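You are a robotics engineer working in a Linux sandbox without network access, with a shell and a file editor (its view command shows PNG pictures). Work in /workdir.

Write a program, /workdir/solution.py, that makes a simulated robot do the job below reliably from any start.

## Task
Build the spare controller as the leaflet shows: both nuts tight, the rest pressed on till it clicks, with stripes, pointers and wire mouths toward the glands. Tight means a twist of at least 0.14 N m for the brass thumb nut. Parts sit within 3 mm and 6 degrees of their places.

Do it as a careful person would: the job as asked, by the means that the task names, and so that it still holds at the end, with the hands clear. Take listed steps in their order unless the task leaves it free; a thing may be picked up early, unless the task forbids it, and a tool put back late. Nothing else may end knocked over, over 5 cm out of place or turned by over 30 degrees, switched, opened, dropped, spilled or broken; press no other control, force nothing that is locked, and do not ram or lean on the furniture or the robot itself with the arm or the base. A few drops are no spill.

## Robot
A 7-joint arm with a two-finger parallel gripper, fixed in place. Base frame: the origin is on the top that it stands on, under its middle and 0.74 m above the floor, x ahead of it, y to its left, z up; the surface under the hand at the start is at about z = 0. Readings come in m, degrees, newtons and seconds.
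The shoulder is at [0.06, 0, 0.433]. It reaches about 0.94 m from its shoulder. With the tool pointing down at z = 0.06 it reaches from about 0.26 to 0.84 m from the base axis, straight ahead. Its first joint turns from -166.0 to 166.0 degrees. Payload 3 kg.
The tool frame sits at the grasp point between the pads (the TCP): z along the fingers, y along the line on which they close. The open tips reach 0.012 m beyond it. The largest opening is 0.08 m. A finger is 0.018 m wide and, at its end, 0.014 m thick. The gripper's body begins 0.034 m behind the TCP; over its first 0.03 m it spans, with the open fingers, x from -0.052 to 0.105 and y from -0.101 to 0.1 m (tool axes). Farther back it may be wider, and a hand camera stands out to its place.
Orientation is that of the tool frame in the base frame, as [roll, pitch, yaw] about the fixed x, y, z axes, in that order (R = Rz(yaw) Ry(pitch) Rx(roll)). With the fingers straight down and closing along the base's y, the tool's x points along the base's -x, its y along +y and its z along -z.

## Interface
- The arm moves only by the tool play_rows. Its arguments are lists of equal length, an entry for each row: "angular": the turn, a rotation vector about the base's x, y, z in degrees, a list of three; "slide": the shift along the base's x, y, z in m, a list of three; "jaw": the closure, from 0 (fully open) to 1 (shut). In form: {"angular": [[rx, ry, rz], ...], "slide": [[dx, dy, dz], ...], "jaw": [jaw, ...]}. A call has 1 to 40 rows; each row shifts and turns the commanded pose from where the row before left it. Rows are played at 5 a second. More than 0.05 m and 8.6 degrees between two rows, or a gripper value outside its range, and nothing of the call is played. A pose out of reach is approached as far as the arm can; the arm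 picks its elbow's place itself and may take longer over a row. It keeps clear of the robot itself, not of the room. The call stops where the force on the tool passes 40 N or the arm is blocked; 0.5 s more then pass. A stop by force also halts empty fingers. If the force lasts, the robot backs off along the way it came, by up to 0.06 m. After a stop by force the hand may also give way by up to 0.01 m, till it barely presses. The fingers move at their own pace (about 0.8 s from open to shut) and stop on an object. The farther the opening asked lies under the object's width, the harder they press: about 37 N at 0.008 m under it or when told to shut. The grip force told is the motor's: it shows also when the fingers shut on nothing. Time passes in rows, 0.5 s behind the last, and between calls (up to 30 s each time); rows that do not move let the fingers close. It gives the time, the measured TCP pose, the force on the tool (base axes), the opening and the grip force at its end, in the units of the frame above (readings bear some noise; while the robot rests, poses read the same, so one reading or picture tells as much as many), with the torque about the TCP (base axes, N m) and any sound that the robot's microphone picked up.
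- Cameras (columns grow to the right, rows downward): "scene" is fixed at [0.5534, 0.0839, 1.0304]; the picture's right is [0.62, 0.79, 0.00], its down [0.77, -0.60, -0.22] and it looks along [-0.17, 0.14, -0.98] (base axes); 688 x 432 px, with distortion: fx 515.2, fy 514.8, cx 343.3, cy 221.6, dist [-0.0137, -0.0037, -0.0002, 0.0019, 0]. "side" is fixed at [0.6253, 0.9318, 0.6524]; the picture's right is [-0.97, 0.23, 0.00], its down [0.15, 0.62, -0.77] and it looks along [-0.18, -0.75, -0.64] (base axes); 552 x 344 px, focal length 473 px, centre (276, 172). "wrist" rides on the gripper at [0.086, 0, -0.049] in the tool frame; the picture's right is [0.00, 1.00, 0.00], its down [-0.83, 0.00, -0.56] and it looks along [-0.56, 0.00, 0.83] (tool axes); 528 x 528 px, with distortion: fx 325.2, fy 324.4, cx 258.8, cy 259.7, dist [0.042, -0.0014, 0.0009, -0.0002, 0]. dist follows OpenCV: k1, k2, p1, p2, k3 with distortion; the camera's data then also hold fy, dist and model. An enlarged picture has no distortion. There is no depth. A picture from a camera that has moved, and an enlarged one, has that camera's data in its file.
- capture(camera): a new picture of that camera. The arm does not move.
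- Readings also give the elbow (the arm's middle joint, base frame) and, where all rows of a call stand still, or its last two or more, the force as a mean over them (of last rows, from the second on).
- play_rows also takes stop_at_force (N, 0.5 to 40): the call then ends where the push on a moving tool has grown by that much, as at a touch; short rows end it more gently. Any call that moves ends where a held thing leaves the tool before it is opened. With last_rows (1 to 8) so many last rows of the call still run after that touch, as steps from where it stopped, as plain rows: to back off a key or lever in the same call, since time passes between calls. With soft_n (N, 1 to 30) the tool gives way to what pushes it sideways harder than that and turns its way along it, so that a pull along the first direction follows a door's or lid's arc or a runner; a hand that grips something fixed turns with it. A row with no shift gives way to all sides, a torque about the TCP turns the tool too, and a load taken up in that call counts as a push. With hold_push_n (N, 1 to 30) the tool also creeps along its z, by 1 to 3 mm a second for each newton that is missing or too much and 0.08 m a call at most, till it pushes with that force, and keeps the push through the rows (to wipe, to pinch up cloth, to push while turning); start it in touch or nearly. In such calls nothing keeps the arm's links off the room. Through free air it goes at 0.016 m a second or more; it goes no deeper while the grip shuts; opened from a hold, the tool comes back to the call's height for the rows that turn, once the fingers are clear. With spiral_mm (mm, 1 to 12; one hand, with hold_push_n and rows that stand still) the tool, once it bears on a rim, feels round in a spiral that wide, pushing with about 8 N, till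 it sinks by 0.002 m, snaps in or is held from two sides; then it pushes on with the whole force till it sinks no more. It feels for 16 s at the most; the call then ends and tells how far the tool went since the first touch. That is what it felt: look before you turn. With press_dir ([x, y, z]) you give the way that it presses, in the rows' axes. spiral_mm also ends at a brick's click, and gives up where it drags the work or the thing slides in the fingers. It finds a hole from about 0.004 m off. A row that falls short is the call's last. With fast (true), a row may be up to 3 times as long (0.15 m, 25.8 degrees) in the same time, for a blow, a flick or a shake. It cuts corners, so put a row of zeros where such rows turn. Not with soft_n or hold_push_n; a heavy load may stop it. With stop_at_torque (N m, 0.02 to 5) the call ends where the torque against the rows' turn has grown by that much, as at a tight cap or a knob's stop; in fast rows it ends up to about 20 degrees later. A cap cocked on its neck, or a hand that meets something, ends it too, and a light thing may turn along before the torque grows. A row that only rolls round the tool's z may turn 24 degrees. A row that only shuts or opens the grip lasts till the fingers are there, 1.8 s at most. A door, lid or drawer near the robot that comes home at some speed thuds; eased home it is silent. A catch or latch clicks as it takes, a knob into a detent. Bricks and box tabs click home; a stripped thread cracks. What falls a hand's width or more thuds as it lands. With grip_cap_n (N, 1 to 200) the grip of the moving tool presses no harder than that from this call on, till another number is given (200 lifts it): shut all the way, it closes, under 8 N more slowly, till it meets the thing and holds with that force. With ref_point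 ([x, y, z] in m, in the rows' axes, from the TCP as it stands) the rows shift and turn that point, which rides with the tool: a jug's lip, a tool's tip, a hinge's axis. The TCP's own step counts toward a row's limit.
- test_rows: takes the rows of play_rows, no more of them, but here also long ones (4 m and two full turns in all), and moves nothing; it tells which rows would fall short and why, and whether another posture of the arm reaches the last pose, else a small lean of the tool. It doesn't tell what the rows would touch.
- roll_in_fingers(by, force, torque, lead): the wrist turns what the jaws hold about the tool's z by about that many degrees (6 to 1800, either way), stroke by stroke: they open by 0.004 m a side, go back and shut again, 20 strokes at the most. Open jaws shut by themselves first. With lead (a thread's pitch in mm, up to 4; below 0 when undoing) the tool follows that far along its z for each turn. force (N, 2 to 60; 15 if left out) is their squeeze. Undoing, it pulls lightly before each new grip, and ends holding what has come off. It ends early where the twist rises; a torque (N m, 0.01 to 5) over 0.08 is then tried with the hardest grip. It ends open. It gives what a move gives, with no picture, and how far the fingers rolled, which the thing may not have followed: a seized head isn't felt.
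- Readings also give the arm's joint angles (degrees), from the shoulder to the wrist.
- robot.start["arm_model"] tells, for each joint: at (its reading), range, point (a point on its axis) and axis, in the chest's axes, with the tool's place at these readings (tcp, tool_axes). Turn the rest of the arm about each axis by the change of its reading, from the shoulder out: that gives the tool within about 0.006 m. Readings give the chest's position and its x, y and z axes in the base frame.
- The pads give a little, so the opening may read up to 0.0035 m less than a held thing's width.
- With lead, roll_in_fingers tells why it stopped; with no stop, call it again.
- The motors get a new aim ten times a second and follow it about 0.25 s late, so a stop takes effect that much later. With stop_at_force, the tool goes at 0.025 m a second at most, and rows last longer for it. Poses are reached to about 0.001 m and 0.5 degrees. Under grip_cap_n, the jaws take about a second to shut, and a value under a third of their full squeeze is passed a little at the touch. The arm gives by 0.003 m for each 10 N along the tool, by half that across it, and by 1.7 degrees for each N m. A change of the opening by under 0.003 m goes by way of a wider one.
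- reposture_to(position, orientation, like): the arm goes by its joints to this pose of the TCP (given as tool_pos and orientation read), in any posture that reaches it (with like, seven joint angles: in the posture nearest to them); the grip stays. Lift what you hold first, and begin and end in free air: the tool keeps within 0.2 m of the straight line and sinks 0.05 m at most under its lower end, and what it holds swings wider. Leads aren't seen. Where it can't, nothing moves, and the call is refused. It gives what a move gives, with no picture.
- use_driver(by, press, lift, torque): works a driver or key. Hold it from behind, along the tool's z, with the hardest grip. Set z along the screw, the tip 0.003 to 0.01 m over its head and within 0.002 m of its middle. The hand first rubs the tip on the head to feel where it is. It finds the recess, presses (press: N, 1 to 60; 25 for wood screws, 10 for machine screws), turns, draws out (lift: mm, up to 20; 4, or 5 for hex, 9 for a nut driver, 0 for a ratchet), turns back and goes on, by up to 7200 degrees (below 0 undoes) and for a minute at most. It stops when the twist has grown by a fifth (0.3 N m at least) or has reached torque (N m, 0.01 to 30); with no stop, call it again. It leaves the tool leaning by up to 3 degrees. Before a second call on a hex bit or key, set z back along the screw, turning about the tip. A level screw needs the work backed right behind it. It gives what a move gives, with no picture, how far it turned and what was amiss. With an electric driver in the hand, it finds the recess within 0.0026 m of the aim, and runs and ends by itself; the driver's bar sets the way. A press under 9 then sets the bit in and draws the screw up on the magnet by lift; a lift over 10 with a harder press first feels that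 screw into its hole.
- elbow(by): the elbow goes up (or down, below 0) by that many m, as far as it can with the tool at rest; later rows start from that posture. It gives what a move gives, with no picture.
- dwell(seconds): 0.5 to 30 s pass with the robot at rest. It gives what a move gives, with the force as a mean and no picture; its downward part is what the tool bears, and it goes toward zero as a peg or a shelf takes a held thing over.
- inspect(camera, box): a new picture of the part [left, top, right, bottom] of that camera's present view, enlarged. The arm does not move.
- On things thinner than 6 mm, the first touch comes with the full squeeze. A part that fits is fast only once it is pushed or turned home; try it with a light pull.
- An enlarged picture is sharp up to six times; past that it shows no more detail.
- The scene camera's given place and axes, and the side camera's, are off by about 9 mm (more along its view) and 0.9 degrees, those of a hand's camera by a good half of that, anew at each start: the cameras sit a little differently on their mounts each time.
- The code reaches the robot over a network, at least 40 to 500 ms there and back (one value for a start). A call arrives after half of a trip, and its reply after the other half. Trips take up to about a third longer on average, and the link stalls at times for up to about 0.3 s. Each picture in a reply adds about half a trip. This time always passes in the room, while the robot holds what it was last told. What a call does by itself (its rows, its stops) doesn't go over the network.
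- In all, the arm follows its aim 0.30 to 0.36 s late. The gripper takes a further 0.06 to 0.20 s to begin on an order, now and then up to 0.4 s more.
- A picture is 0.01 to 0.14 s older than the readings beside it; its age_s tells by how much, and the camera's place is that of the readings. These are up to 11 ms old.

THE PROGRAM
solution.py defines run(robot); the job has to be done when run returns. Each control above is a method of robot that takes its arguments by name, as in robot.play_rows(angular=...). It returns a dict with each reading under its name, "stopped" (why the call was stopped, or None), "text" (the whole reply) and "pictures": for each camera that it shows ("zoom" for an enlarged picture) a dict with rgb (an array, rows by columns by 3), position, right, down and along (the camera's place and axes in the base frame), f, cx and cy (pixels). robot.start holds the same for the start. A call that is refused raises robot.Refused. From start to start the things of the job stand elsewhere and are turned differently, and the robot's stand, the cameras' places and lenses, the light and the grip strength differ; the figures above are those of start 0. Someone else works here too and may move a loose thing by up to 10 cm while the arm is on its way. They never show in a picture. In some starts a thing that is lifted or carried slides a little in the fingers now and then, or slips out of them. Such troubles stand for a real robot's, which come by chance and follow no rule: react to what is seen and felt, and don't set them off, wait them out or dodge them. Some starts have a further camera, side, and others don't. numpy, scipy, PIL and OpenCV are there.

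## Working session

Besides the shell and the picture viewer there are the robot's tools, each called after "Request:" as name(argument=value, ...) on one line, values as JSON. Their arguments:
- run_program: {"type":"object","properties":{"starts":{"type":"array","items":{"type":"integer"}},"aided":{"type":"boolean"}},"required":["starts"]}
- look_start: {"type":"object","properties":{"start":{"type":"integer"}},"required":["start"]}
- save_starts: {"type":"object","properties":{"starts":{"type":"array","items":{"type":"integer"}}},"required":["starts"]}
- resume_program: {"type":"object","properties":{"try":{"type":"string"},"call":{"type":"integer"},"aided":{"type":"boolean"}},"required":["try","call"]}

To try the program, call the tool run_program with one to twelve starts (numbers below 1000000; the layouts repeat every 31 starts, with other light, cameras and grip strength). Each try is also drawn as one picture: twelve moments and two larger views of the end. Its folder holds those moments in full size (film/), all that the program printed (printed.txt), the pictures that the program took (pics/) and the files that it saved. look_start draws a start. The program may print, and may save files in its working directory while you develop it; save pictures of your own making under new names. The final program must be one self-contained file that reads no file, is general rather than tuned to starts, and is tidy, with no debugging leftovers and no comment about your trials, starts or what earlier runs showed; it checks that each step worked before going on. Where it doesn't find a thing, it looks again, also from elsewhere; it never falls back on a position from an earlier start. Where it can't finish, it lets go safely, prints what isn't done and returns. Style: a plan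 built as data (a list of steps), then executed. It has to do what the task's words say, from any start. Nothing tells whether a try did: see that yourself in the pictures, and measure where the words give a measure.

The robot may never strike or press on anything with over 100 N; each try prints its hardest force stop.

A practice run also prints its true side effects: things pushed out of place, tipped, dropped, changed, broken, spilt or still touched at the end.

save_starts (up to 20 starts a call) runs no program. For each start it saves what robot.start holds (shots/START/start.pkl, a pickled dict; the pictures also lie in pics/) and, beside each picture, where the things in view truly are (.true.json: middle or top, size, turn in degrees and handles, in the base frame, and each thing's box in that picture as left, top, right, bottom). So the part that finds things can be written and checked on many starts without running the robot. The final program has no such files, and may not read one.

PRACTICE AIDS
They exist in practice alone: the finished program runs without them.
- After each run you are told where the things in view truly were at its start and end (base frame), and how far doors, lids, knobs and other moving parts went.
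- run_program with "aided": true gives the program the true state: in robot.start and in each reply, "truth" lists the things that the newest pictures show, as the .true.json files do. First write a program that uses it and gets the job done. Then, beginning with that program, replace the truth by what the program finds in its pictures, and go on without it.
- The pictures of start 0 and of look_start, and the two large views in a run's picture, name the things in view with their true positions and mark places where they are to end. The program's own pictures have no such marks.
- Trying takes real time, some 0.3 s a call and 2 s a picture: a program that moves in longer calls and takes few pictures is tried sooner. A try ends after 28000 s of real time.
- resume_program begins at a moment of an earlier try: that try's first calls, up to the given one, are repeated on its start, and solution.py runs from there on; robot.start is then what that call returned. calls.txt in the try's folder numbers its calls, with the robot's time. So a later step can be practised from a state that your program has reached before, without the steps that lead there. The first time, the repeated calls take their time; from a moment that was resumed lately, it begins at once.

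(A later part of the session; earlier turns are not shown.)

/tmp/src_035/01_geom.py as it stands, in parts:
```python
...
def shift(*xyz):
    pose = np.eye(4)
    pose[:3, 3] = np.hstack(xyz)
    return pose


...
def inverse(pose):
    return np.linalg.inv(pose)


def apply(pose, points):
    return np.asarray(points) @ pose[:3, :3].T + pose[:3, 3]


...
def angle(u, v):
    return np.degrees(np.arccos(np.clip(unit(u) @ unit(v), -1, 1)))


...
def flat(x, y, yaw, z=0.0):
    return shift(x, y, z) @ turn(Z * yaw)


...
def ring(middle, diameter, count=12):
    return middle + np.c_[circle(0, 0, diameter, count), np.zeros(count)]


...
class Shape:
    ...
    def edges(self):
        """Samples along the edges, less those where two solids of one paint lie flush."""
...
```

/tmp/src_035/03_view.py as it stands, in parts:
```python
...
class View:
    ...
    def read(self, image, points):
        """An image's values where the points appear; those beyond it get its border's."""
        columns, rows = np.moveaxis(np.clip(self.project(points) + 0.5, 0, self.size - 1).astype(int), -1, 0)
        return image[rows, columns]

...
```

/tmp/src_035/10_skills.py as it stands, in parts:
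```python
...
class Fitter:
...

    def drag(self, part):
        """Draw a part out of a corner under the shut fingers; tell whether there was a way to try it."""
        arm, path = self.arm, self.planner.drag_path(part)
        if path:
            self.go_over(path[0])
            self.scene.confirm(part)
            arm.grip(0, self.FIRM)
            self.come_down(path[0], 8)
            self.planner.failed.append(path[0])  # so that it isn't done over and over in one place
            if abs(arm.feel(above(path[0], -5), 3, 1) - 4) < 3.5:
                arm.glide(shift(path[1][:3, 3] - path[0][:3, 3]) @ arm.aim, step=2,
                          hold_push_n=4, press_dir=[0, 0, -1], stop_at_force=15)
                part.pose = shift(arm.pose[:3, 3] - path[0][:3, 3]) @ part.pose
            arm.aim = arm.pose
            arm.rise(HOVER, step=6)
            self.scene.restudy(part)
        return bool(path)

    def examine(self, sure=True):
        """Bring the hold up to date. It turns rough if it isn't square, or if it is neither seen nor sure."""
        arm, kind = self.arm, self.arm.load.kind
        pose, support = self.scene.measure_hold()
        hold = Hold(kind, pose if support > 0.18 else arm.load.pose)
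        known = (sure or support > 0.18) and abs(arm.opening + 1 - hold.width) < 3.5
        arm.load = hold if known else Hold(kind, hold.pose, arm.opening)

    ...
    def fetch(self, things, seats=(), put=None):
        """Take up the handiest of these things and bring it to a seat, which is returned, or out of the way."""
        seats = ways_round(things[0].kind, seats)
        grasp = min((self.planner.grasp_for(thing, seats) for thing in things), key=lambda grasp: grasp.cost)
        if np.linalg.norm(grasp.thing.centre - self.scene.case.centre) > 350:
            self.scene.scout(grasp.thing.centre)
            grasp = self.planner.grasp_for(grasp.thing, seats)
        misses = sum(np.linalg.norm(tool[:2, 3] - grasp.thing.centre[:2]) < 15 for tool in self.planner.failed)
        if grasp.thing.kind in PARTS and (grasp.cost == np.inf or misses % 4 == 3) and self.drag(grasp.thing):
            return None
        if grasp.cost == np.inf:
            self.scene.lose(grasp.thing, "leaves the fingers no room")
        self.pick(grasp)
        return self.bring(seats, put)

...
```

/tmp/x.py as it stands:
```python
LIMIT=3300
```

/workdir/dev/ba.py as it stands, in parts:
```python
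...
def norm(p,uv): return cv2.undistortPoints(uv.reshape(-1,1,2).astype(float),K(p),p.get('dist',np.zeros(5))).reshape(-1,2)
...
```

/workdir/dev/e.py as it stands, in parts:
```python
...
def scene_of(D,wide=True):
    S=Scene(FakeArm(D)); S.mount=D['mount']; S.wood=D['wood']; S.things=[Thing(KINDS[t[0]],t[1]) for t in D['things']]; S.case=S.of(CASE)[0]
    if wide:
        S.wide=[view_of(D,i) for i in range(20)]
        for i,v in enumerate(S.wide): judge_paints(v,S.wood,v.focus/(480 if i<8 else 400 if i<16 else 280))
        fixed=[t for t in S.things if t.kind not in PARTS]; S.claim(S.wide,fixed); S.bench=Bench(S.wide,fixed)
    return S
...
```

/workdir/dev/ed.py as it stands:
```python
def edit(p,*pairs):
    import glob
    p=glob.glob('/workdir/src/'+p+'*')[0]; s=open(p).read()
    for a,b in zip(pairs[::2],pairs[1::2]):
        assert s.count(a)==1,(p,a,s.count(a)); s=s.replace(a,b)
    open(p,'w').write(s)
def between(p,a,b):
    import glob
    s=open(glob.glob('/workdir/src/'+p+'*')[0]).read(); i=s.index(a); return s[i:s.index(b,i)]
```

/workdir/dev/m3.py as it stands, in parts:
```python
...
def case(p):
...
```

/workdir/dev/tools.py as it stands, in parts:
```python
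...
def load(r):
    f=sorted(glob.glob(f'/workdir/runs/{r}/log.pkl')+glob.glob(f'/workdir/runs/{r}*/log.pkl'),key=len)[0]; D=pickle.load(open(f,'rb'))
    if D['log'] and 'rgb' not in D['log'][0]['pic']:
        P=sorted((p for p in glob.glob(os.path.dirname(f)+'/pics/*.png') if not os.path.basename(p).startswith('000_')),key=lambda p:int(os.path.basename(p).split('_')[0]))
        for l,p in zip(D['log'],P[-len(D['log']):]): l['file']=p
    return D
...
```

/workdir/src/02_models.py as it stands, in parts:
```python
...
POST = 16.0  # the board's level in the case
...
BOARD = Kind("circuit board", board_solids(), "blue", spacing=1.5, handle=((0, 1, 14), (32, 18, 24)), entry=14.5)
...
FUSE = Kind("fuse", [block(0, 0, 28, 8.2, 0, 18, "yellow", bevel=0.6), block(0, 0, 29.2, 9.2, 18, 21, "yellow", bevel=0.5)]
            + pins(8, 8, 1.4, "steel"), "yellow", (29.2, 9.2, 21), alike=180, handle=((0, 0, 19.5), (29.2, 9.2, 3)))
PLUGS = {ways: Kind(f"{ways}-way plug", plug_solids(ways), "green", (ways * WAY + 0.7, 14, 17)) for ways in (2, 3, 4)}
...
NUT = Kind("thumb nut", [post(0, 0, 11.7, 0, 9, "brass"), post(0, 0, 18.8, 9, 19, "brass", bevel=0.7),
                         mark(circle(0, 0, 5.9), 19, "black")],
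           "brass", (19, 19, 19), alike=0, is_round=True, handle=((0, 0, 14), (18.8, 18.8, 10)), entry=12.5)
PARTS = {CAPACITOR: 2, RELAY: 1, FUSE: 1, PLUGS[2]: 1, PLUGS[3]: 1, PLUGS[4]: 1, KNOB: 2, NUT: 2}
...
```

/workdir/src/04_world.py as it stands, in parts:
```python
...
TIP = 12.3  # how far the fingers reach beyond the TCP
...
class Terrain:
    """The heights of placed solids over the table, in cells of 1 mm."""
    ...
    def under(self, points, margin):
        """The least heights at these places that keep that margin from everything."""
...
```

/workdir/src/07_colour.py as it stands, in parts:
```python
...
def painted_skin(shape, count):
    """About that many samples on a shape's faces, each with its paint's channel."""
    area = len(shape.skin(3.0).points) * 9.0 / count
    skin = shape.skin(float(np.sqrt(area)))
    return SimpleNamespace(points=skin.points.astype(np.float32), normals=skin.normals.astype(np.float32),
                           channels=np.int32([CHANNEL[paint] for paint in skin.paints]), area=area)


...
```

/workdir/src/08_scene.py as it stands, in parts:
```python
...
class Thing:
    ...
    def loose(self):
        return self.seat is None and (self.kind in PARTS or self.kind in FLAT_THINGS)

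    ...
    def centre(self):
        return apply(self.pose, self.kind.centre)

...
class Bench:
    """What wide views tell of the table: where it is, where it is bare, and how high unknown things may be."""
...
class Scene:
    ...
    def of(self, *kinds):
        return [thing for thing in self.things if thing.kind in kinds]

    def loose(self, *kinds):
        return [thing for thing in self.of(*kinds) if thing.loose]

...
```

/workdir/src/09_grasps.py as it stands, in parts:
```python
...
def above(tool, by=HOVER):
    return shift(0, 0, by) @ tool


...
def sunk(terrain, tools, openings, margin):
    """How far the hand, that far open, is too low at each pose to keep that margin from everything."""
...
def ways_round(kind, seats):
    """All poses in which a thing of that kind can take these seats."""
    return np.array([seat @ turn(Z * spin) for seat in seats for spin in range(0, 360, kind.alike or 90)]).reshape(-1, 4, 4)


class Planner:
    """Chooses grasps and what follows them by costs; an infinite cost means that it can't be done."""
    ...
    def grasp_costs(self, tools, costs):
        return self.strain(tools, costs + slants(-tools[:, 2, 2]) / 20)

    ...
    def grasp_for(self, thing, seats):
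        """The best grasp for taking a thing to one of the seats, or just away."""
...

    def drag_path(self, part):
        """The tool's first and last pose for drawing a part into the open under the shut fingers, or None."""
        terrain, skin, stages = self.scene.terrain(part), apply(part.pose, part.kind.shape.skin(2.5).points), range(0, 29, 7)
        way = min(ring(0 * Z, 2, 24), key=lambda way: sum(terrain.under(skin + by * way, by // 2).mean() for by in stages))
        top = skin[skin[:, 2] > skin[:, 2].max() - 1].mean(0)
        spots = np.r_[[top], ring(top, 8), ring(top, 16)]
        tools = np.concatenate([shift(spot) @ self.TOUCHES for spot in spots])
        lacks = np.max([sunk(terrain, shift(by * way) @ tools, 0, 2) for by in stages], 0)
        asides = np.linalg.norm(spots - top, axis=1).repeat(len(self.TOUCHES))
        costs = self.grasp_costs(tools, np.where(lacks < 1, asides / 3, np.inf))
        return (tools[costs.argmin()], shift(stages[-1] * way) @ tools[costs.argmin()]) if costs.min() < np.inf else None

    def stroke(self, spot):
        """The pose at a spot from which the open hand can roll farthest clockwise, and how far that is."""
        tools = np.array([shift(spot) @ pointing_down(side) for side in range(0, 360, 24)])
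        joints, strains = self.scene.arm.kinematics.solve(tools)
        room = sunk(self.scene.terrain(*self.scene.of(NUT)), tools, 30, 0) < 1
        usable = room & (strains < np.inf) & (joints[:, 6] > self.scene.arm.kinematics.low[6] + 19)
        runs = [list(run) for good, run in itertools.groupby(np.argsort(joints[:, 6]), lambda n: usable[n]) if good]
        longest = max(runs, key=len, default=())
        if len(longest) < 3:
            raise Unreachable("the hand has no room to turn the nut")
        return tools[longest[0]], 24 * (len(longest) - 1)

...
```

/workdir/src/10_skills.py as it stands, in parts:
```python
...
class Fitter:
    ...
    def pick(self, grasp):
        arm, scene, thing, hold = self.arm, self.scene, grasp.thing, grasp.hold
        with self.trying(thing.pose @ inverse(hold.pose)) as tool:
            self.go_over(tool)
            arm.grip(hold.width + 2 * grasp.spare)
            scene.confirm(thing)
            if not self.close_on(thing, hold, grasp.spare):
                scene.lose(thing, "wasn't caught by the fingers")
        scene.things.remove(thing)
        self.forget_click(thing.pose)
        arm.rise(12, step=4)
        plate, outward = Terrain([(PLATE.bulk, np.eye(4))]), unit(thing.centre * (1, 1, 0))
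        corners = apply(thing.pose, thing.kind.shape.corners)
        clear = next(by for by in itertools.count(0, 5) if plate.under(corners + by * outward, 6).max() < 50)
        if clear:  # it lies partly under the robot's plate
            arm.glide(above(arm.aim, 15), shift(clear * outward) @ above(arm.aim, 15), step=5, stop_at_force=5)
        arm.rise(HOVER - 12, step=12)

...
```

View /tmp/p.png

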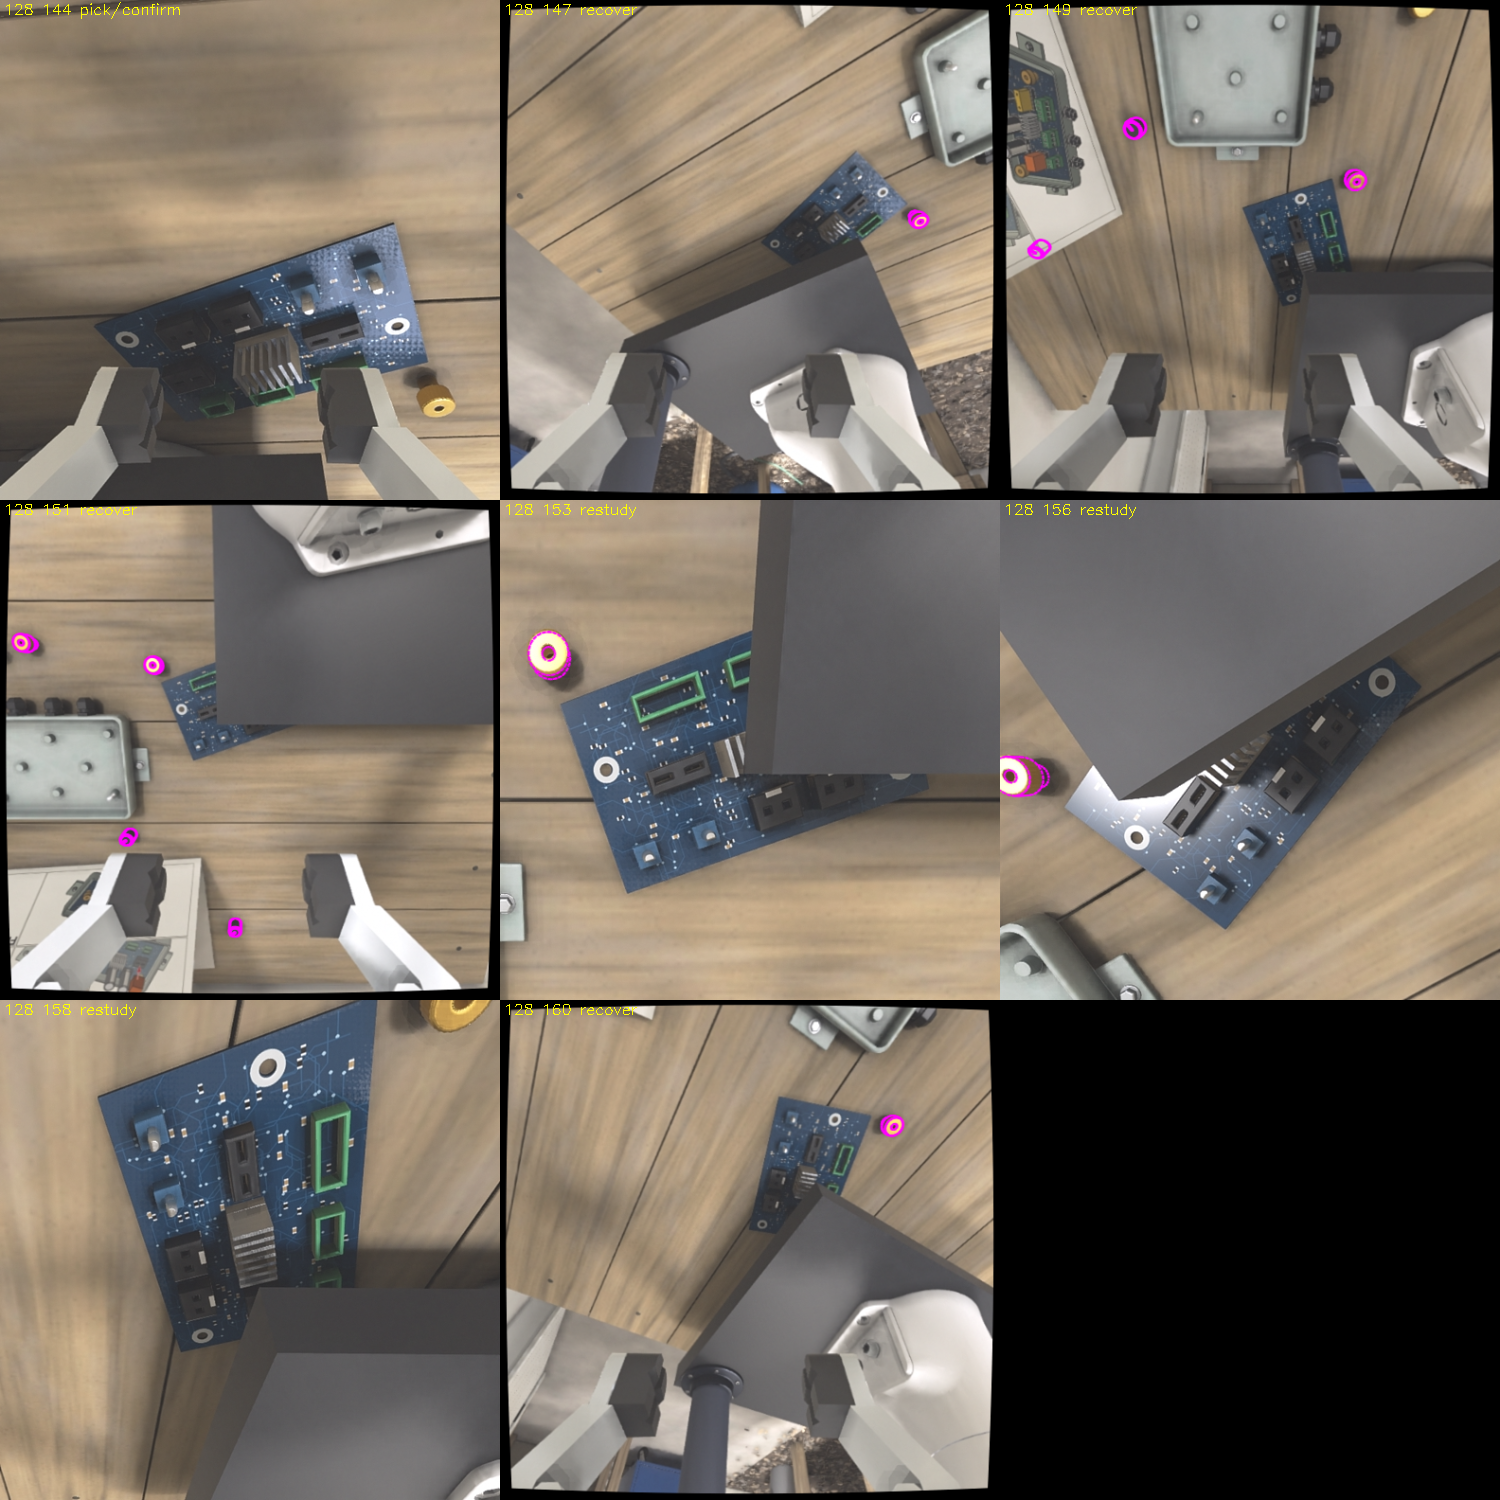

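```bash
cd /workdir/dev; export OMP_NUM_THREADS=1; cat > t2.py <<'EOF'
from ed import *
s=open('/workdir/src/09_grasps.py').read()
a=s.index('    def drag_path('); b=s.index('    def stroke(')
s=s[:a]+'''    def touches(self, thing):
        """Poses in which the shut fingers bear on a thing from above, and their costs."""
        if thing.kind is BOARD:
            middle, spots = thing.centre, apply(thing.pose, [(x, y, 2) for x in range(-72, 73, 18) for y in range(-42, 43, 14)])
        else:
            skin = apply(thing.pose, thing.kind.shape.skin(2.5).points)
            middle = skin[skin[:, 2] > skin[:, 2].max() - 1].mean(0)
            spots = np.r_[[middle], ring(middle, 8), ring(middle, 16)]
        tools = np.concatenate([shift(spot) @ self.TOUCHES for spot in spots])
        costs = 6 * np.linalg.norm(spots - middle, axis=1).repeat(len(self.TOUCHES)) / thing.kind.shape.radius
        free = sunk(Terrain([(thing.kind.bulk, thing.pose)]), above(tools, 2.5), 0, 1) < 0.5
        return tools[free], costs[free]

    def drag_path(self, thing):
        """The tool's first and last pose for drawing a thing into the open under the shut fingers, or None."""
        scene, stages = self.scene, np.arange(5) * (16 if thing.kind is BOARD else 7)
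        terrain, crowded = scene.terrain(thing), scene.terrain(thing, ground=scene.bench.heights)
        skin = apply(thing.pose, painted_skin(thing.kind.shape, 400).points)

        def narrowness(way):
            remoteness = abs(np.linalg.norm(thing.centre + stages[-1] * way) - 520) / 30
            return remoteness + sum(crowded.under(skin + by * way, 7 * stage // 2).mean() for stage, by in enumerate(stages))

        tools, costs = self.touches(thing)
        for way in sorted(ring(0 * Z, 2, 24), key=narrowness)[:5]:
            lacks = np.max([sunk(terrain, shift(0, 0, 1) @ shift(by * way) @ tools, 0, 2) for by in stages], 0)
            totals = self.grasp_costs(tools, np.where(lacks < 0.5, costs, np.inf))
            if totals.min(initial=np.inf) < np.inf:
                return tools[totals.argmin()], shift(stages[-1] * way) @ tools[totals.argmin()]
        return None

'''.replace('shift(0, 0, 1) @ shift(by * way) @ tools','shift(by * way + Z / 2) @ tools')+s[b:]
open('/workdir/src/09_grasps.py','w').write(s)
s=open('/workdir/src/10_skills.py').read()
a=s.index('    def drag('); b=s.index('    def examine(')
s=s[:a]+s[a:b].replace('a part out','a thing out').replace('part','thing')+s[b:]
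open('/workdir/src/10_skills.py','w').write(s)
edit('10','if grasp.thing.kind in PARTS and (grasp.cost == np.inf or misses % 4 == 3) and self.drag(grasp.thing):','if (grasp.cost == np.inf or misses % 4 == 3) and self.drag(grasp.thing):')
EOF
python3 t2.py; cd ..; ./mk dev/hook.py /tmp/x.py; cd dev; cat > t.py <<'EOF'
from e import *
def state(run,which=max):
    D=load(run); st=pickle.load(open(f'/workdir/runs/{run}/states.pkl','rb')); st=st[which(st)]
    D['things']=st['things']; S=scene_of(D,False); S.bench=Bench.__new__(Bench); S.bench.heights=cv2.resize(np.int16(st['heights']),Terrain.CELLS[::-1],interpolation=0); return D,S
def tell(P,k):
    t0=time.time(); p=P.drag_path(k)
    if p is None: print(k.kind.name,k.centre.round(),'NONE',round(time.time()-t0,1)); return
    print(k.kind.name,k.centre.round(),'tip',apply(inverse(k.pose)@p[0],Z*TIP).round(),'tilt',round(angle(-p[0][:3,2],Z)),'way',(p[1][:3,3]-p[0][:3,3]).round(),round(time.time()-t0,1),end=' '); return p
D,S=state('035_start128'); P=Planner(S); B=S.of(BOARD)[0]; seats=ways_round(BOARD,[S.case.pose@shift(0,0,POST)])
for x,y,yaw in ((127,203,20),(110,210,-30),(150,160,80),(165,100,100),(180,20,10),(90,235,170),(130,190,-135),(60,250,5)):
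    B.pose=flat(x,y,yaw)
    for n in range(4):
        c=P.grasp_for(B,seats).cost
        if c<np.inf: print('grasp',round(c,1)); break
        p=tell(P,B)
        if p is None: break
        B.pose=shift(p[1][:3,3]-p[0][:3,3])@B.pose; print()
    print('--')
D,S=state('033_start114'); tell(Planner(S),S.of(PLUGS[2])[0]); print()
D,S=state('034_start122'); tell(Planner(S),S.of(FUSE)[0]); print()
D,S=state('031_start109'); 
for k in S.loose(NUT): tell(Planner(S),k); print()
EOF
timeout 550 python3 t.py
```

```text
circuit board [127. 203.  13.] tip [69.  6.  6.] tilt 25 way [17. 62.  0.] 0.7 
grasp 5.8
--
circuit board [110. 210.  13.] tip [-68.  21.   5.] tilt 22 way [32. 55.  0.] 0.9 
grasp 5.3
--
circuit board [150. 160.  13.] tip [ 64. -39.   4.] tilt 12 way [ 62. -17.   0.] 1.1 
grasp 17.5
--
grasp 17.6
--
grasp 16.3
--
grasp 15.1
--
circuit board [130. 190.  13.] tip [-66. -36.   6.] tilt 30 way [64.  0.  0.] 1.1 
grasp 14.9
--
grasp 5.2
--
2-way plug [ 577. -110.   16.] tip [-7.  2. 21.] tilt 30 way [-27.   7.   0.] 1.1 
fuse [454.  65.   8.] tip [-11.  -4.   5.] tilt 0 way [-27.   7.   0.] 1.0 
thumb nut [249. -89.   9.] tip [-6. -4. 24.] tilt 35 way [27. -7.  0.] 1.2 
thumb nut [ 157. -413.    9.] tip [-3. -3. 19.] tilt 0 way [-14. -24.   0.] 0.9 
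```

```bash
cd /workdir/dev; cat > t2.py <<'EOF'
from ed import *
edit('10','''        corners = apply(thing.pose, thing.kind.shape.corners)
        clear = next(by for by in itertools.count(0, 5) if plate.under(corners + by * outward, 6).max() < 50)''',
'''        edges = apply(thing.pose, thing.kind.shape.edges.points)
        clear = next(by for by in itertools.count(0, 5) if plate.under(edges + by * outward, 6).max() < 50)''')
EOF
python3 t2.py; cd ..; cat res; ./res 035_start128 "board" 1; dev/show 035_start127 172 190; echo; dev/sq 035_start129 "both cap" | head -60
```

```text
#!/usr/bin/env python3
# res RUN [title-prefix [steps]] : list states or build solution.py to resume at one
import sys,glob,pickle,subprocess,base64,zlib
d=glob.glob(f'/workdir/runs/{sys.argv[1]}*')[0]; S=pickle.load(open(d+'/states.pkl','rb'))
if len(sys.argv)<3: print({n:s['title'] for n,s in S.items()}); sys.exit()
n=[n for n,s in S.items() if s['title'].startswith(sys.argv[2])][0]
open('/tmp/res.py','w').write(f"import base64,zlib\nRESUME=pickle.loads(zlib.decompress(base64.b64decode({base64.b64encode(zlib.compress(pickle.dumps(S[n])))!r})))\n"+(f"ONLY=[{sys.argv[3]}]\n" if len(sys.argv)>3 else ''))
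subprocess.run(['./mk','dev/hook.py','/tmp/res.py']+sys.argv[4:],cwd='/workdir'); print('resume',d.split('/')[-1],'call',n)
resume 035_start128 call 114
172 395 pick 16 {s4} [155.6 385.2  26. ] t0 F[-0.5, -0.1, -0.1] w30.1 
173 396 pick 1 {g200} [154.6 385.   26.3] t0 F[-1.2, 1.1, 3.4] w17.6 
174 398 pick 3  [156.5 383.9  38.6] t0 F[-0.3, -0.2, -0.9] w17.6 
175 400 pick 5  [156.5 385.   86.8] t0 F[0.5, -0.4, -2.3] w17.6 
>> move seat
177 409 go reposture_to  [411.9 334.9 102.4] t0 F[0.3, 0.0, -0.7] w17.6 
>> hold circuit board moved [-0.7 -1.3 -0.2  0.   0.1 -0. ] 0.4 lean -0 err [-1.3 -1.4  0.3] yaw -0 tilt 0/0
>> move seat
179 413 enter/come_down 12 {s5} [411.  335.7  59.3] t0 F[-0.3, 0.9, -1.3] w17.6 
>> settled [-0.31 -0.59 -0.3   0.09  0.16 -0.16]
180 414 enter 20 {s4} [411.5 335.9  56. ] t0 F[-0.2, -0.1, -1.1] w17.6 stopped in row 5: F
181 425 enter 3 {SPIRAL 10 4} [409.6 335.2  42.3] t1 F[1.9, -0.2, -0.3] w17.6 went: [-0.0016, -0.001, 0.0] | stopped in row 3: the force on the tool passed its limit at 40 N (the readings are from after the stop); the commanded pose is now 
>> enter circuit board True [-1.7 -1.1  0.2  0.9 -0.   0.3]

>> grasp capacitor [232. 360. 11.] 3.2 lean 75 w 22 bite 7.3 spare 6.0 
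>> grasp capacitor [780. 218. 11.] 4.5 lean 90 w 22 bite 8.8 spare 6.0 
>> confirm capacitor [ 0.8 -0.2 0. -0. 0. -0.3] 0.38 1.68 err [ 0.2 0.2 -0.2] yaw -1 tilt 90/90
>> hold capacitor moved [ 0.9 0.8 -1.5 3. -0.3 -0.8] 0.44 lean 75 err [-0.6 -1.4 1.6] yaw -1 tilt 45/45
291 751 swivel 1 {g4} [481.6 246.2 39.5] t30 w20.8 
292 756 swivel 21 {s10} [481.6 266.7 55. ] t0 w20.9 
>> hold capacitor moved [ 4.8 0.1 2.7 0.2 -7. -2. ] 0.52 lean 7 err [-1.3 -1.3 1.1] yaw 1 tilt 7/7
>> hold capacitor moved [-0.1 0. 0.1 -0. 0. -0.1] 0.49 lean 7 err [-0.2 -1.5 1. ] yaw 0 tilt 0/0
300 774 press_in/enter 13 {s4} [406.5 374.6 62. ] t7 w20.9 sr 6: F
301 783 press_in/enter 3 {SPIRAL 10 4} [405. 373.1 55.4] t8 w20.9 went: [-0.0016, -0.0018, -0.0065] | heard: snap | SANK
>> enter capacitor True [-1.2 -1.5 1.5 -0.5 -0.4 0.4]
>> seated capacitor 2 True [-0.2 -0.3 1. -1.1 -0.7 -0.5] 0.44 1.03 err [0.5 0.6 0.2] yaw -0 tilt 1/1 click
>> grasp capacitor [780. 218. 11.] 7.0 lean 90 w 22 bite 8.8 spare 6.0 
>> grasp capacitor [780. 218. 11.] 7.0 lean 90 w 22 bite 8.8 spare 6.0 
>> confirm capacitor [-0.1 -0.2 0. 0. 0. -0.2] 0.49 1.18 err [-0.2 0.1 0.6] yaw -0 tilt 90/90
>> hold capacitor moved [ 1.1 0.8 -0.5 -1.2 0.1 0.1] 0.5 lean 90 err [-0.4 -0.4 1.9] yaw -0 tilt 45/45
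335 862 swivel 1 {g4} [336.9 244.4 41.2] t45 w21.4 
336 869 swivel 27 {s10} [337.3 269.3 54.3] t0 w21.1 
>> hold capacitor moved [ 3.8 0. -1.2 -0. 4. -0.3] 0.32 lean -4 err [-0.3 -1.9 1.1] yaw 14 tilt 4/5
>> move holder
>> flat short holder 0.42 err [-0.1 0.7 0. ] yaw 0 tilt 0/0
>> move holder
>> hold capacitor moved [-0.8 0. 1. -0. 1.3 -0.5] 0.36 lean -5 err [-0.5 -1.1 0.4] yaw 14 tilt 1/1
>> move holder
351 905 enter 13 {s4} [650.5 402. 48.9] t5 w21.0 sr 6: F
352 922 enter 3 {SPIRAL 10 4} [651.4 402.7 48.6] t5 w21.0 went: [0.0002, 0.0, -0.0001]
>> enter capacitor False [ 0.6 0.7 7.5 -0. 0.2 -0.7]
353 924 5 [650.9 402. 75.3] t5 w21.0 
>> move holder
>> hold capacitor moved [-0. 0. -0. -0.2 -0.1 -1. ] 0.36 lean -5 err [-1.2 -0.9 0.8] yaw 28 tilt 0/0
>> move holder
359 935 enter 13 {s4} [650.9 401.1 48.8] t5 w21.0 sr 4: F
360 952 enter 3 {SPIRAL 10 4} [651.1 400.8 48.6] t5 w21.0 went: [0.0002, -0.0002, -0.0002]
>> enter capacitor False [ 0. -0.9 7.6 -0.2 -0.3 -0.8]
361 954 5 [650.6 400.9 74. ] t5 w21.0 
>> move holder
>> hold capacitor moved [ 0.1 0. -0.1 0.1 0.1 0.7] 0.38 lean -5 err [-0.9 -0.9 -0.1] yaw 3 tilt 0/0
>> move holder
365 962 enter/come_down 14 {s5} [649.5 402.5 48.9] t6 w21.0 sr 14: F
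368 967 enter 13 {s4} [651. 402.8 48.4] t6 w21.0 sr 7: F
369 984 enter 3 {SPIRAL 10 4} [651.2 403. 48.2] t5 w21.0 went: [-0.0002, -0.0001, -0.0002]
>> enter capacitor False [ 0.7 0.8 7.3 0. -0. -0.1]
370 986 5 [650.6 402.2 75.8] t5 w21.0 
>> move holder
>> hold capacitor moved [-0.1 -0. -0.2 -0.2 -0.4 -0.9] 0.38 lean -5 err [-0.9 -1.2 0.8] yaw 15 tilt 0/0
>> move holder
377 999 enter 13 {s4} [596.3 402.1 48.5] t5 w21.0 sr 6: F
378 1016 enter 3 {SPIRAL 10 4} [596.2 401.6 48.4] t5 w21.0 went: [-0.0001, -0.0005, 0.0]
>> enter capacitor False [ 0.4 -0.4 7.7 0.2 0.1 -0.8]
379 1018 6 [594.8 401.1 75.1] t5 w21.0 
>> move holder
383 1031 set_down 15 {s2.5} [156.8 447.2 25.2] t45 w21.0 sr 6: F
>> study black [165. 446. 20.] capacitor [163. 448. 11.] t90 err [0.6 0.8 0.1] yaw -0 tilt 90/90 like 1.92 sup 0.43
>> grasp capacitor [163. 448. 11.] 7.3 lean 90 w 22 bite 8.8 spare 6.0 
>> confirm capacitor [-0.6 0.1 0. -0. 0. -0. ] 0.41 1.73 err [-0. 0.8 0.1] yaw -0 tilt 90/90
>> hold capacitor moved [ 0.6 0.8 -0.3 -2.2 -0.1 -0.1] 0.4 lean 90 err [-0.1 0.6 1.6] yaw -1 tilt 45/45
408 1096 swivel 1 {g4} [287. 295.7 41. ] t45 w21.1 
409 1102 swivel 28 {s10} [310.9 295.9 57.9] t0 w21.0 
>> hold capacitor moved [ 3.6 0.1 1.8 0.2 -2.5 -7.1] 0.53 lean 3 err [-1.9 1.1 1. ] yaw 0 tilt 3/3
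>> move holder
```

Request:
resume_program(try="035_start128", call=114, aided=true)

```text
start 128: the program ran to its end; ended at 624 s after 174 calls; force stops 0; side effects: none; picture: runs/036_start128/film.png
truly, at the start (base frame, m): circuit board middle [0.122, 0.279, 0.013], turned -4.0 degrees; capacitor middle [0.457, 0.174, 0.011], turned 40.0 degrees; capacitor middle [0.462, 0.07, 0.011], turned -168.0 degrees; relay middle [0.395, 0.244, 0.017], turned -179.0 degrees; blade fuse middle [0.711, 0.258, 0.007], turned -128.0 degrees; two-way terminal plug middle [0.41, 0.146, 0.012], turned 136.0 degrees; three-way terminal plug middle [0.646, 0.225, 0.018], turned 66.0 degrees; four-way terminal plug middle [0.485, 0.369, 0.012], turned -154.0 degrees; control knob middle [0.278, 0.383, 0.009], turned 124.0 degrees; brass thumb nut middle [0.226, 0.162, 0.01], turned -132.0 degrees; brass thumb nut middle [0.371, 0.138, 0.01], turned -15.0 degrees; long parts holder middle [0.594, 0.232, 0.007], turned 14.0 degrees; short parts holder middle [0.6, 0.35, 0.007], turned 0.0 degrees
truly, at the end (base frame, m): circuit board middle [0.359, 0.284, 0.029], turned 0.0 degrees; capacitor middle [0.457, 0.174, 0.011], turned 40.0 degrees; capacitor middle [0.462, 0.07, 0.011], turned -168.0 degrees; relay middle [0.567, 0.061, 0.009], turned 180.0 degrees; blade fuse middle [0.711, 0.258, 0.007], turned -128.0 degrees; two-way terminal plug middle [0.41, 0.146, 0.012], turned 136.0 degrees; three-way terminal plug middle [0.646, 0.225, 0.018], turned 66.0 degrees; four-way terminal plug middle [0.485, 0.369, 0.012], turned -154.0 degrees; control knob middle [0.136, 0.528, 0.009], turned 138.0 degrees; control knob middle [0.278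, 0.383, 0.009], turned 124.0 degrees; brass thumb nut middle [0.371, 0.138, 0.01], turned -15.0 degrees; leaflet middle [0.385, 0.528, 0.133], turned 4.0 degrees; long parts holder middle [0.594, 0.232, 0.007], turned 14.0 degrees; short parts holder middle [0.6, 0.35, 0.007], turned 0.0 degrees
[34 325] board onto the studs: the circuit board isn't where it was expected
[155 588] enter circuit board False [-1.7 -0.6  6.8 -0.4 -4.8 -1.4]
[174 624] The controller is built.
[174 624] end 48 pictures 342 s real 38 s cpu 286 MB
```

```bash
cd /workdir; dev/show 036_start128 30 175 | grep -v -e settled -e 'pick 1 {g200}' -e reposture | cut -c1-190
```

```text
>> flat circuit board 0.54 err [-0.6 -1.8  0. ] yaw 0 tilt 0/0
>> grasp circuit board [121. 277.  13.] 3.4 lean 0 w 32 bite 8.8 spare 6.0 
>> confirm circuit board [ 0.2  0.8 -0.  -0.   0.  -1. ] 0.03 -1.52 err [-5.6 74.2  0. ] yaw -24 tilt 0/0
>> board onto the studs: the circuit board isn't where it was expected
>> flat circuit board 0.24 err [ 0.1 -0.5 -0. ] yaw -0 tilt 0/0
>> flat circuit board 0.43 err [-0.1 -0.5  0. ] yaw -0 tilt 0/0
>> grasp circuit board [127. 202.  13.] inf False
>> confirm circuit board [-0.1 -0.4  0.   0.  -0.   0. ] 0.39 2.13 err [-0.2 -0.9  0. ] yaw -0 tilt 0/0
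51 363 drag 1 {g200} [190.1 235.7  75.9] t25 F[0.1, -0.2, 1.0] w0.0 
52 367 drag/come_down 14 {s5} [189.  237.3  25.2] t25 F[0.2, 0.2, -0.5] w0.0 
54 370 drag 14 {s3} [189.9 237.2  16.9] t25 F[-1.2, 0.3, 1.6] w0.0 stopped in row 10: F
55 378 drag 33 {'hold_push_n': 4, 'press_dir': [0, 0, -1], 'stop_at_force': 15} [207.2 299.9  16.5] t25 F[0.4, -1.1, 3.5] w0.0 
56 380 drag 10  [207.2 300.3  76.7] t25 F[0.9, -1.0, 0.5] w0.0 
>> flat circuit board 0.47 err [-0.  -1.7  0. ] yaw -0 tilt 0/0
>> flat circuit board 0.47 err [ 0.2 -1.2  0. ] yaw -0 tilt 0/0
>> grasp circuit board [138. 233.  13.] inf False
>> confirm circuit board [-0.7  0.4  0.  -0.   0.  -0.1] 0.45 2.12 err [-0.4 -0.8  0. ] yaw -0 tilt 0/0
74 413 drag 1 {g200} [202.4 265.4  74.5] t0 F[-0.5, 0.1, 0.3] w0.0 
75 416 drag/come_down 14 {s5} [202.7 266.1  21.7] t0 F[0.2, -0.3, 0.3] w0.0 
77 420 drag 15 {s3} [202.6 265.   14.3] t0 F[0.6, 0.1, 0.2] w0.0 stopped in row 11: F
78 422 drag 32 {'hold_push_n': 4, 'press_dir': [0, 0, -1], 'stop_at_force': 15} [202.5 267.8  14.5] t0 F[-0.2, 0.0, 0.2] w0.0 stopped in row 4: F
79 424 drag 10  [202.4 266.7  75. ] t0 F[-1.0, 0.4, 0.4] w0.0 
>> flat circuit board 0.51 err [ 0.  -1.3  0. ] yaw 0 tilt 0/0
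>> flat circuit board 0.48 err [ 0.2 -1.4 -0. ] yaw 0 tilt 0/0
>> grasp circuit board [138. 235.  13.] inf False
>> confirm circuit board [ 0.   0.3  0.  -0.   0.  -0. ] 0.39 2.06 err [ 0.2 -1.1  0. ] yaw 0 tilt 0/0
98 460 drag 1 {g200} [202.9 268.1  73.4] t0 F[-1.6, -0.3, 0.2] w0.0 
99 464 drag/come_down 14 {s5} [202.4 268.1  21.9] t0 F[-0.6, 0.3, -0.4] w0.0 
101 468 drag 15 {s3} [202.4 267.   14.4] t0 F[0.1, 1.1, 0.8] w0.0 stopped in row 12: F
102 469 drag 32 {'hold_push_n': 4, 'press_dir': [0, 0, -1], 'stop_at_force': 15} [201.9 273.8  14.6] t0 F[-0.8, 0.2, 1.1] w0.0 stopped in row 5: F
103 472 drag 10  [201.4 272.7  74.6] t0 F[0.1, 0.2, 0.0] w0.0 
>> flat circuit board 0.48 err [ 0.3 -1.7 -0. ] yaw 0 tilt 0/0
>> flat circuit board 0.47 err [-0.1 -1.3  0. ] yaw 0 tilt 0/0
>> grasp circuit board [138. 237.  13.] inf False
>> confirm circuit board [ 0.2 -0.4  0.  -0.  -0.  -0. ] 0.49 2.11 err [ 0.1 -1.6  0. ] yaw 0 tilt 0/0
121 506 drag 1 {g200} [195.4 282.9  73.6] t0 F[-0.3, 0.0, 0.0] w0.0 
122 509 drag/come_down 14 {s5} [195.3 281.7  22.1] t0 F[-1.1, 0.1, -1.1] w0.0 
123 512 drag 14 {s3} [195.6 282.3  14.4] t0 F[0.9, -0.1, 1.4] w0.0 stopped in row 11: F
124 519 drag 32 {'hold_push_n': 4, 'press_dir': [0, 0, -1], 'stop_at_force': 15} [195.1 345.6  14.6] t0 F[-0.5, -1.6, 3.4] w0.0 
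125 522 drag 10  [195.7 345.8  73. ] t0 F[0.0, -0.1, -0.7] w0.0 
>> flat circuit board 0.54 err [ 0.4 -1.7  0. ] yaw -0 tilt 0/0
>> flat circuit board 0.53 err [ 0.2 -1.3 -0. ] yaw -0 tilt 0/0
>> grasp circuit board [139. 288.  13.] 4.2 lean -15 w 18 bite 8.8 spare 6.0 
>> confirm circuit board [-0.3  0.2  0.  -0.  -0.  -0. ] 0.5 2.11 err [-0.2 -1.1  0. ] yaw -0 tilt 0/0
143 562 pick/come_down 9 {s5} [139.8 289.9  59.2] t15 F[0.4, 0.3, 0.1] w30.0 
145 566 pick 16 {s4} [138.4 288.4  29.3] t15 F[0.2, -0.7, -0.6] w30.0 
147 569 pick 3  [139.3 289.2  42.2] t15 F[-0.6, -0.4, -0.5] w17.7 
148 572 pick 9 {s5} [151.5 315.3  56.9] t15 F[0.8, 1.4, -1.3] w17.7 
149 574 pick 5  [151.6 315.4 104.1] t15 F[-0.1, -0.1, -0.9] w17.7 
>> move seat
>> hold circuit board moved [ 1.8 -0.8 -0.5 -0.  -0.4 -0.1] 0.37 lean -15 err [1.1 1.1 0.6] yaw 0 tilt 0/0
>> move seat
153 581 enter/come_down 12 {s5} [358.1 283.6  62.6] t15 F[-0.2, -0.2, -1.3] w17.7 
154 583 enter 20 {s4} [357.5 282.9  59.5] t15 F[-0.5, 0.9, 0.1] w17.7 stopped in row 6: F
155 588 enter 3 {SPIRAL 10 4} [356.2 283.4  52.1] t10 F[-0.4, 0.7, 0.2] w17.7 went: [-0.0014, 0.0008, -0.0071] | stopped in row 3: it sank and bears again, or is held from two sides; the com
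>> enter circuit board False [-1.7 -0.6  6.8 -0.4 -4.8 -1.4]
156 590  5  [355.7 283.2  82.8] t10 F[-0.2, -0.3, -1.4] w17.7 
>> move seat
>> hold circuit board moved [ 0.1 -0.2 -0.2  0.6  0.6 -0.1] 0.38 lean -15 err [ 1.   0.8 -0.3] yaw -0 tilt 1/1
>> move seat
160 596 enter/come_down 12 {s5} [357.4 283.9  63.2] t15 F[-0.4, 0.2, -1.8] w17.7 
161 598 enter 20 {s4} [357.5 284.7  59.5] t15 F[-0.7, -0.2, 0.2] w17.7 stopped in row 6: F
162 601 enter 3 {SPIRAL 10 4} [358.8 285.3  45.3] t16 F[-0.2, -0.8, -0.2] w17.7 went: [0.0013, 0.0006, -0.0141] | stopped in row 3: it sank and bears again, or is held from two sides; the co
>> enter circuit board True [ 0.8  1.3  0.2  0.2  0.7 -0.2]
>> seated circuit board 3 True [-0.7 -0.4 -0.  -0.1 -0.1 -0.1] 0.43 2.17 err [ 0.2 -0.6 -0. ] yaw -0 tilt 0/0 
>> The controller is built.
>> end 48 pictures 342 s real 38 s cpu 286 MB
```

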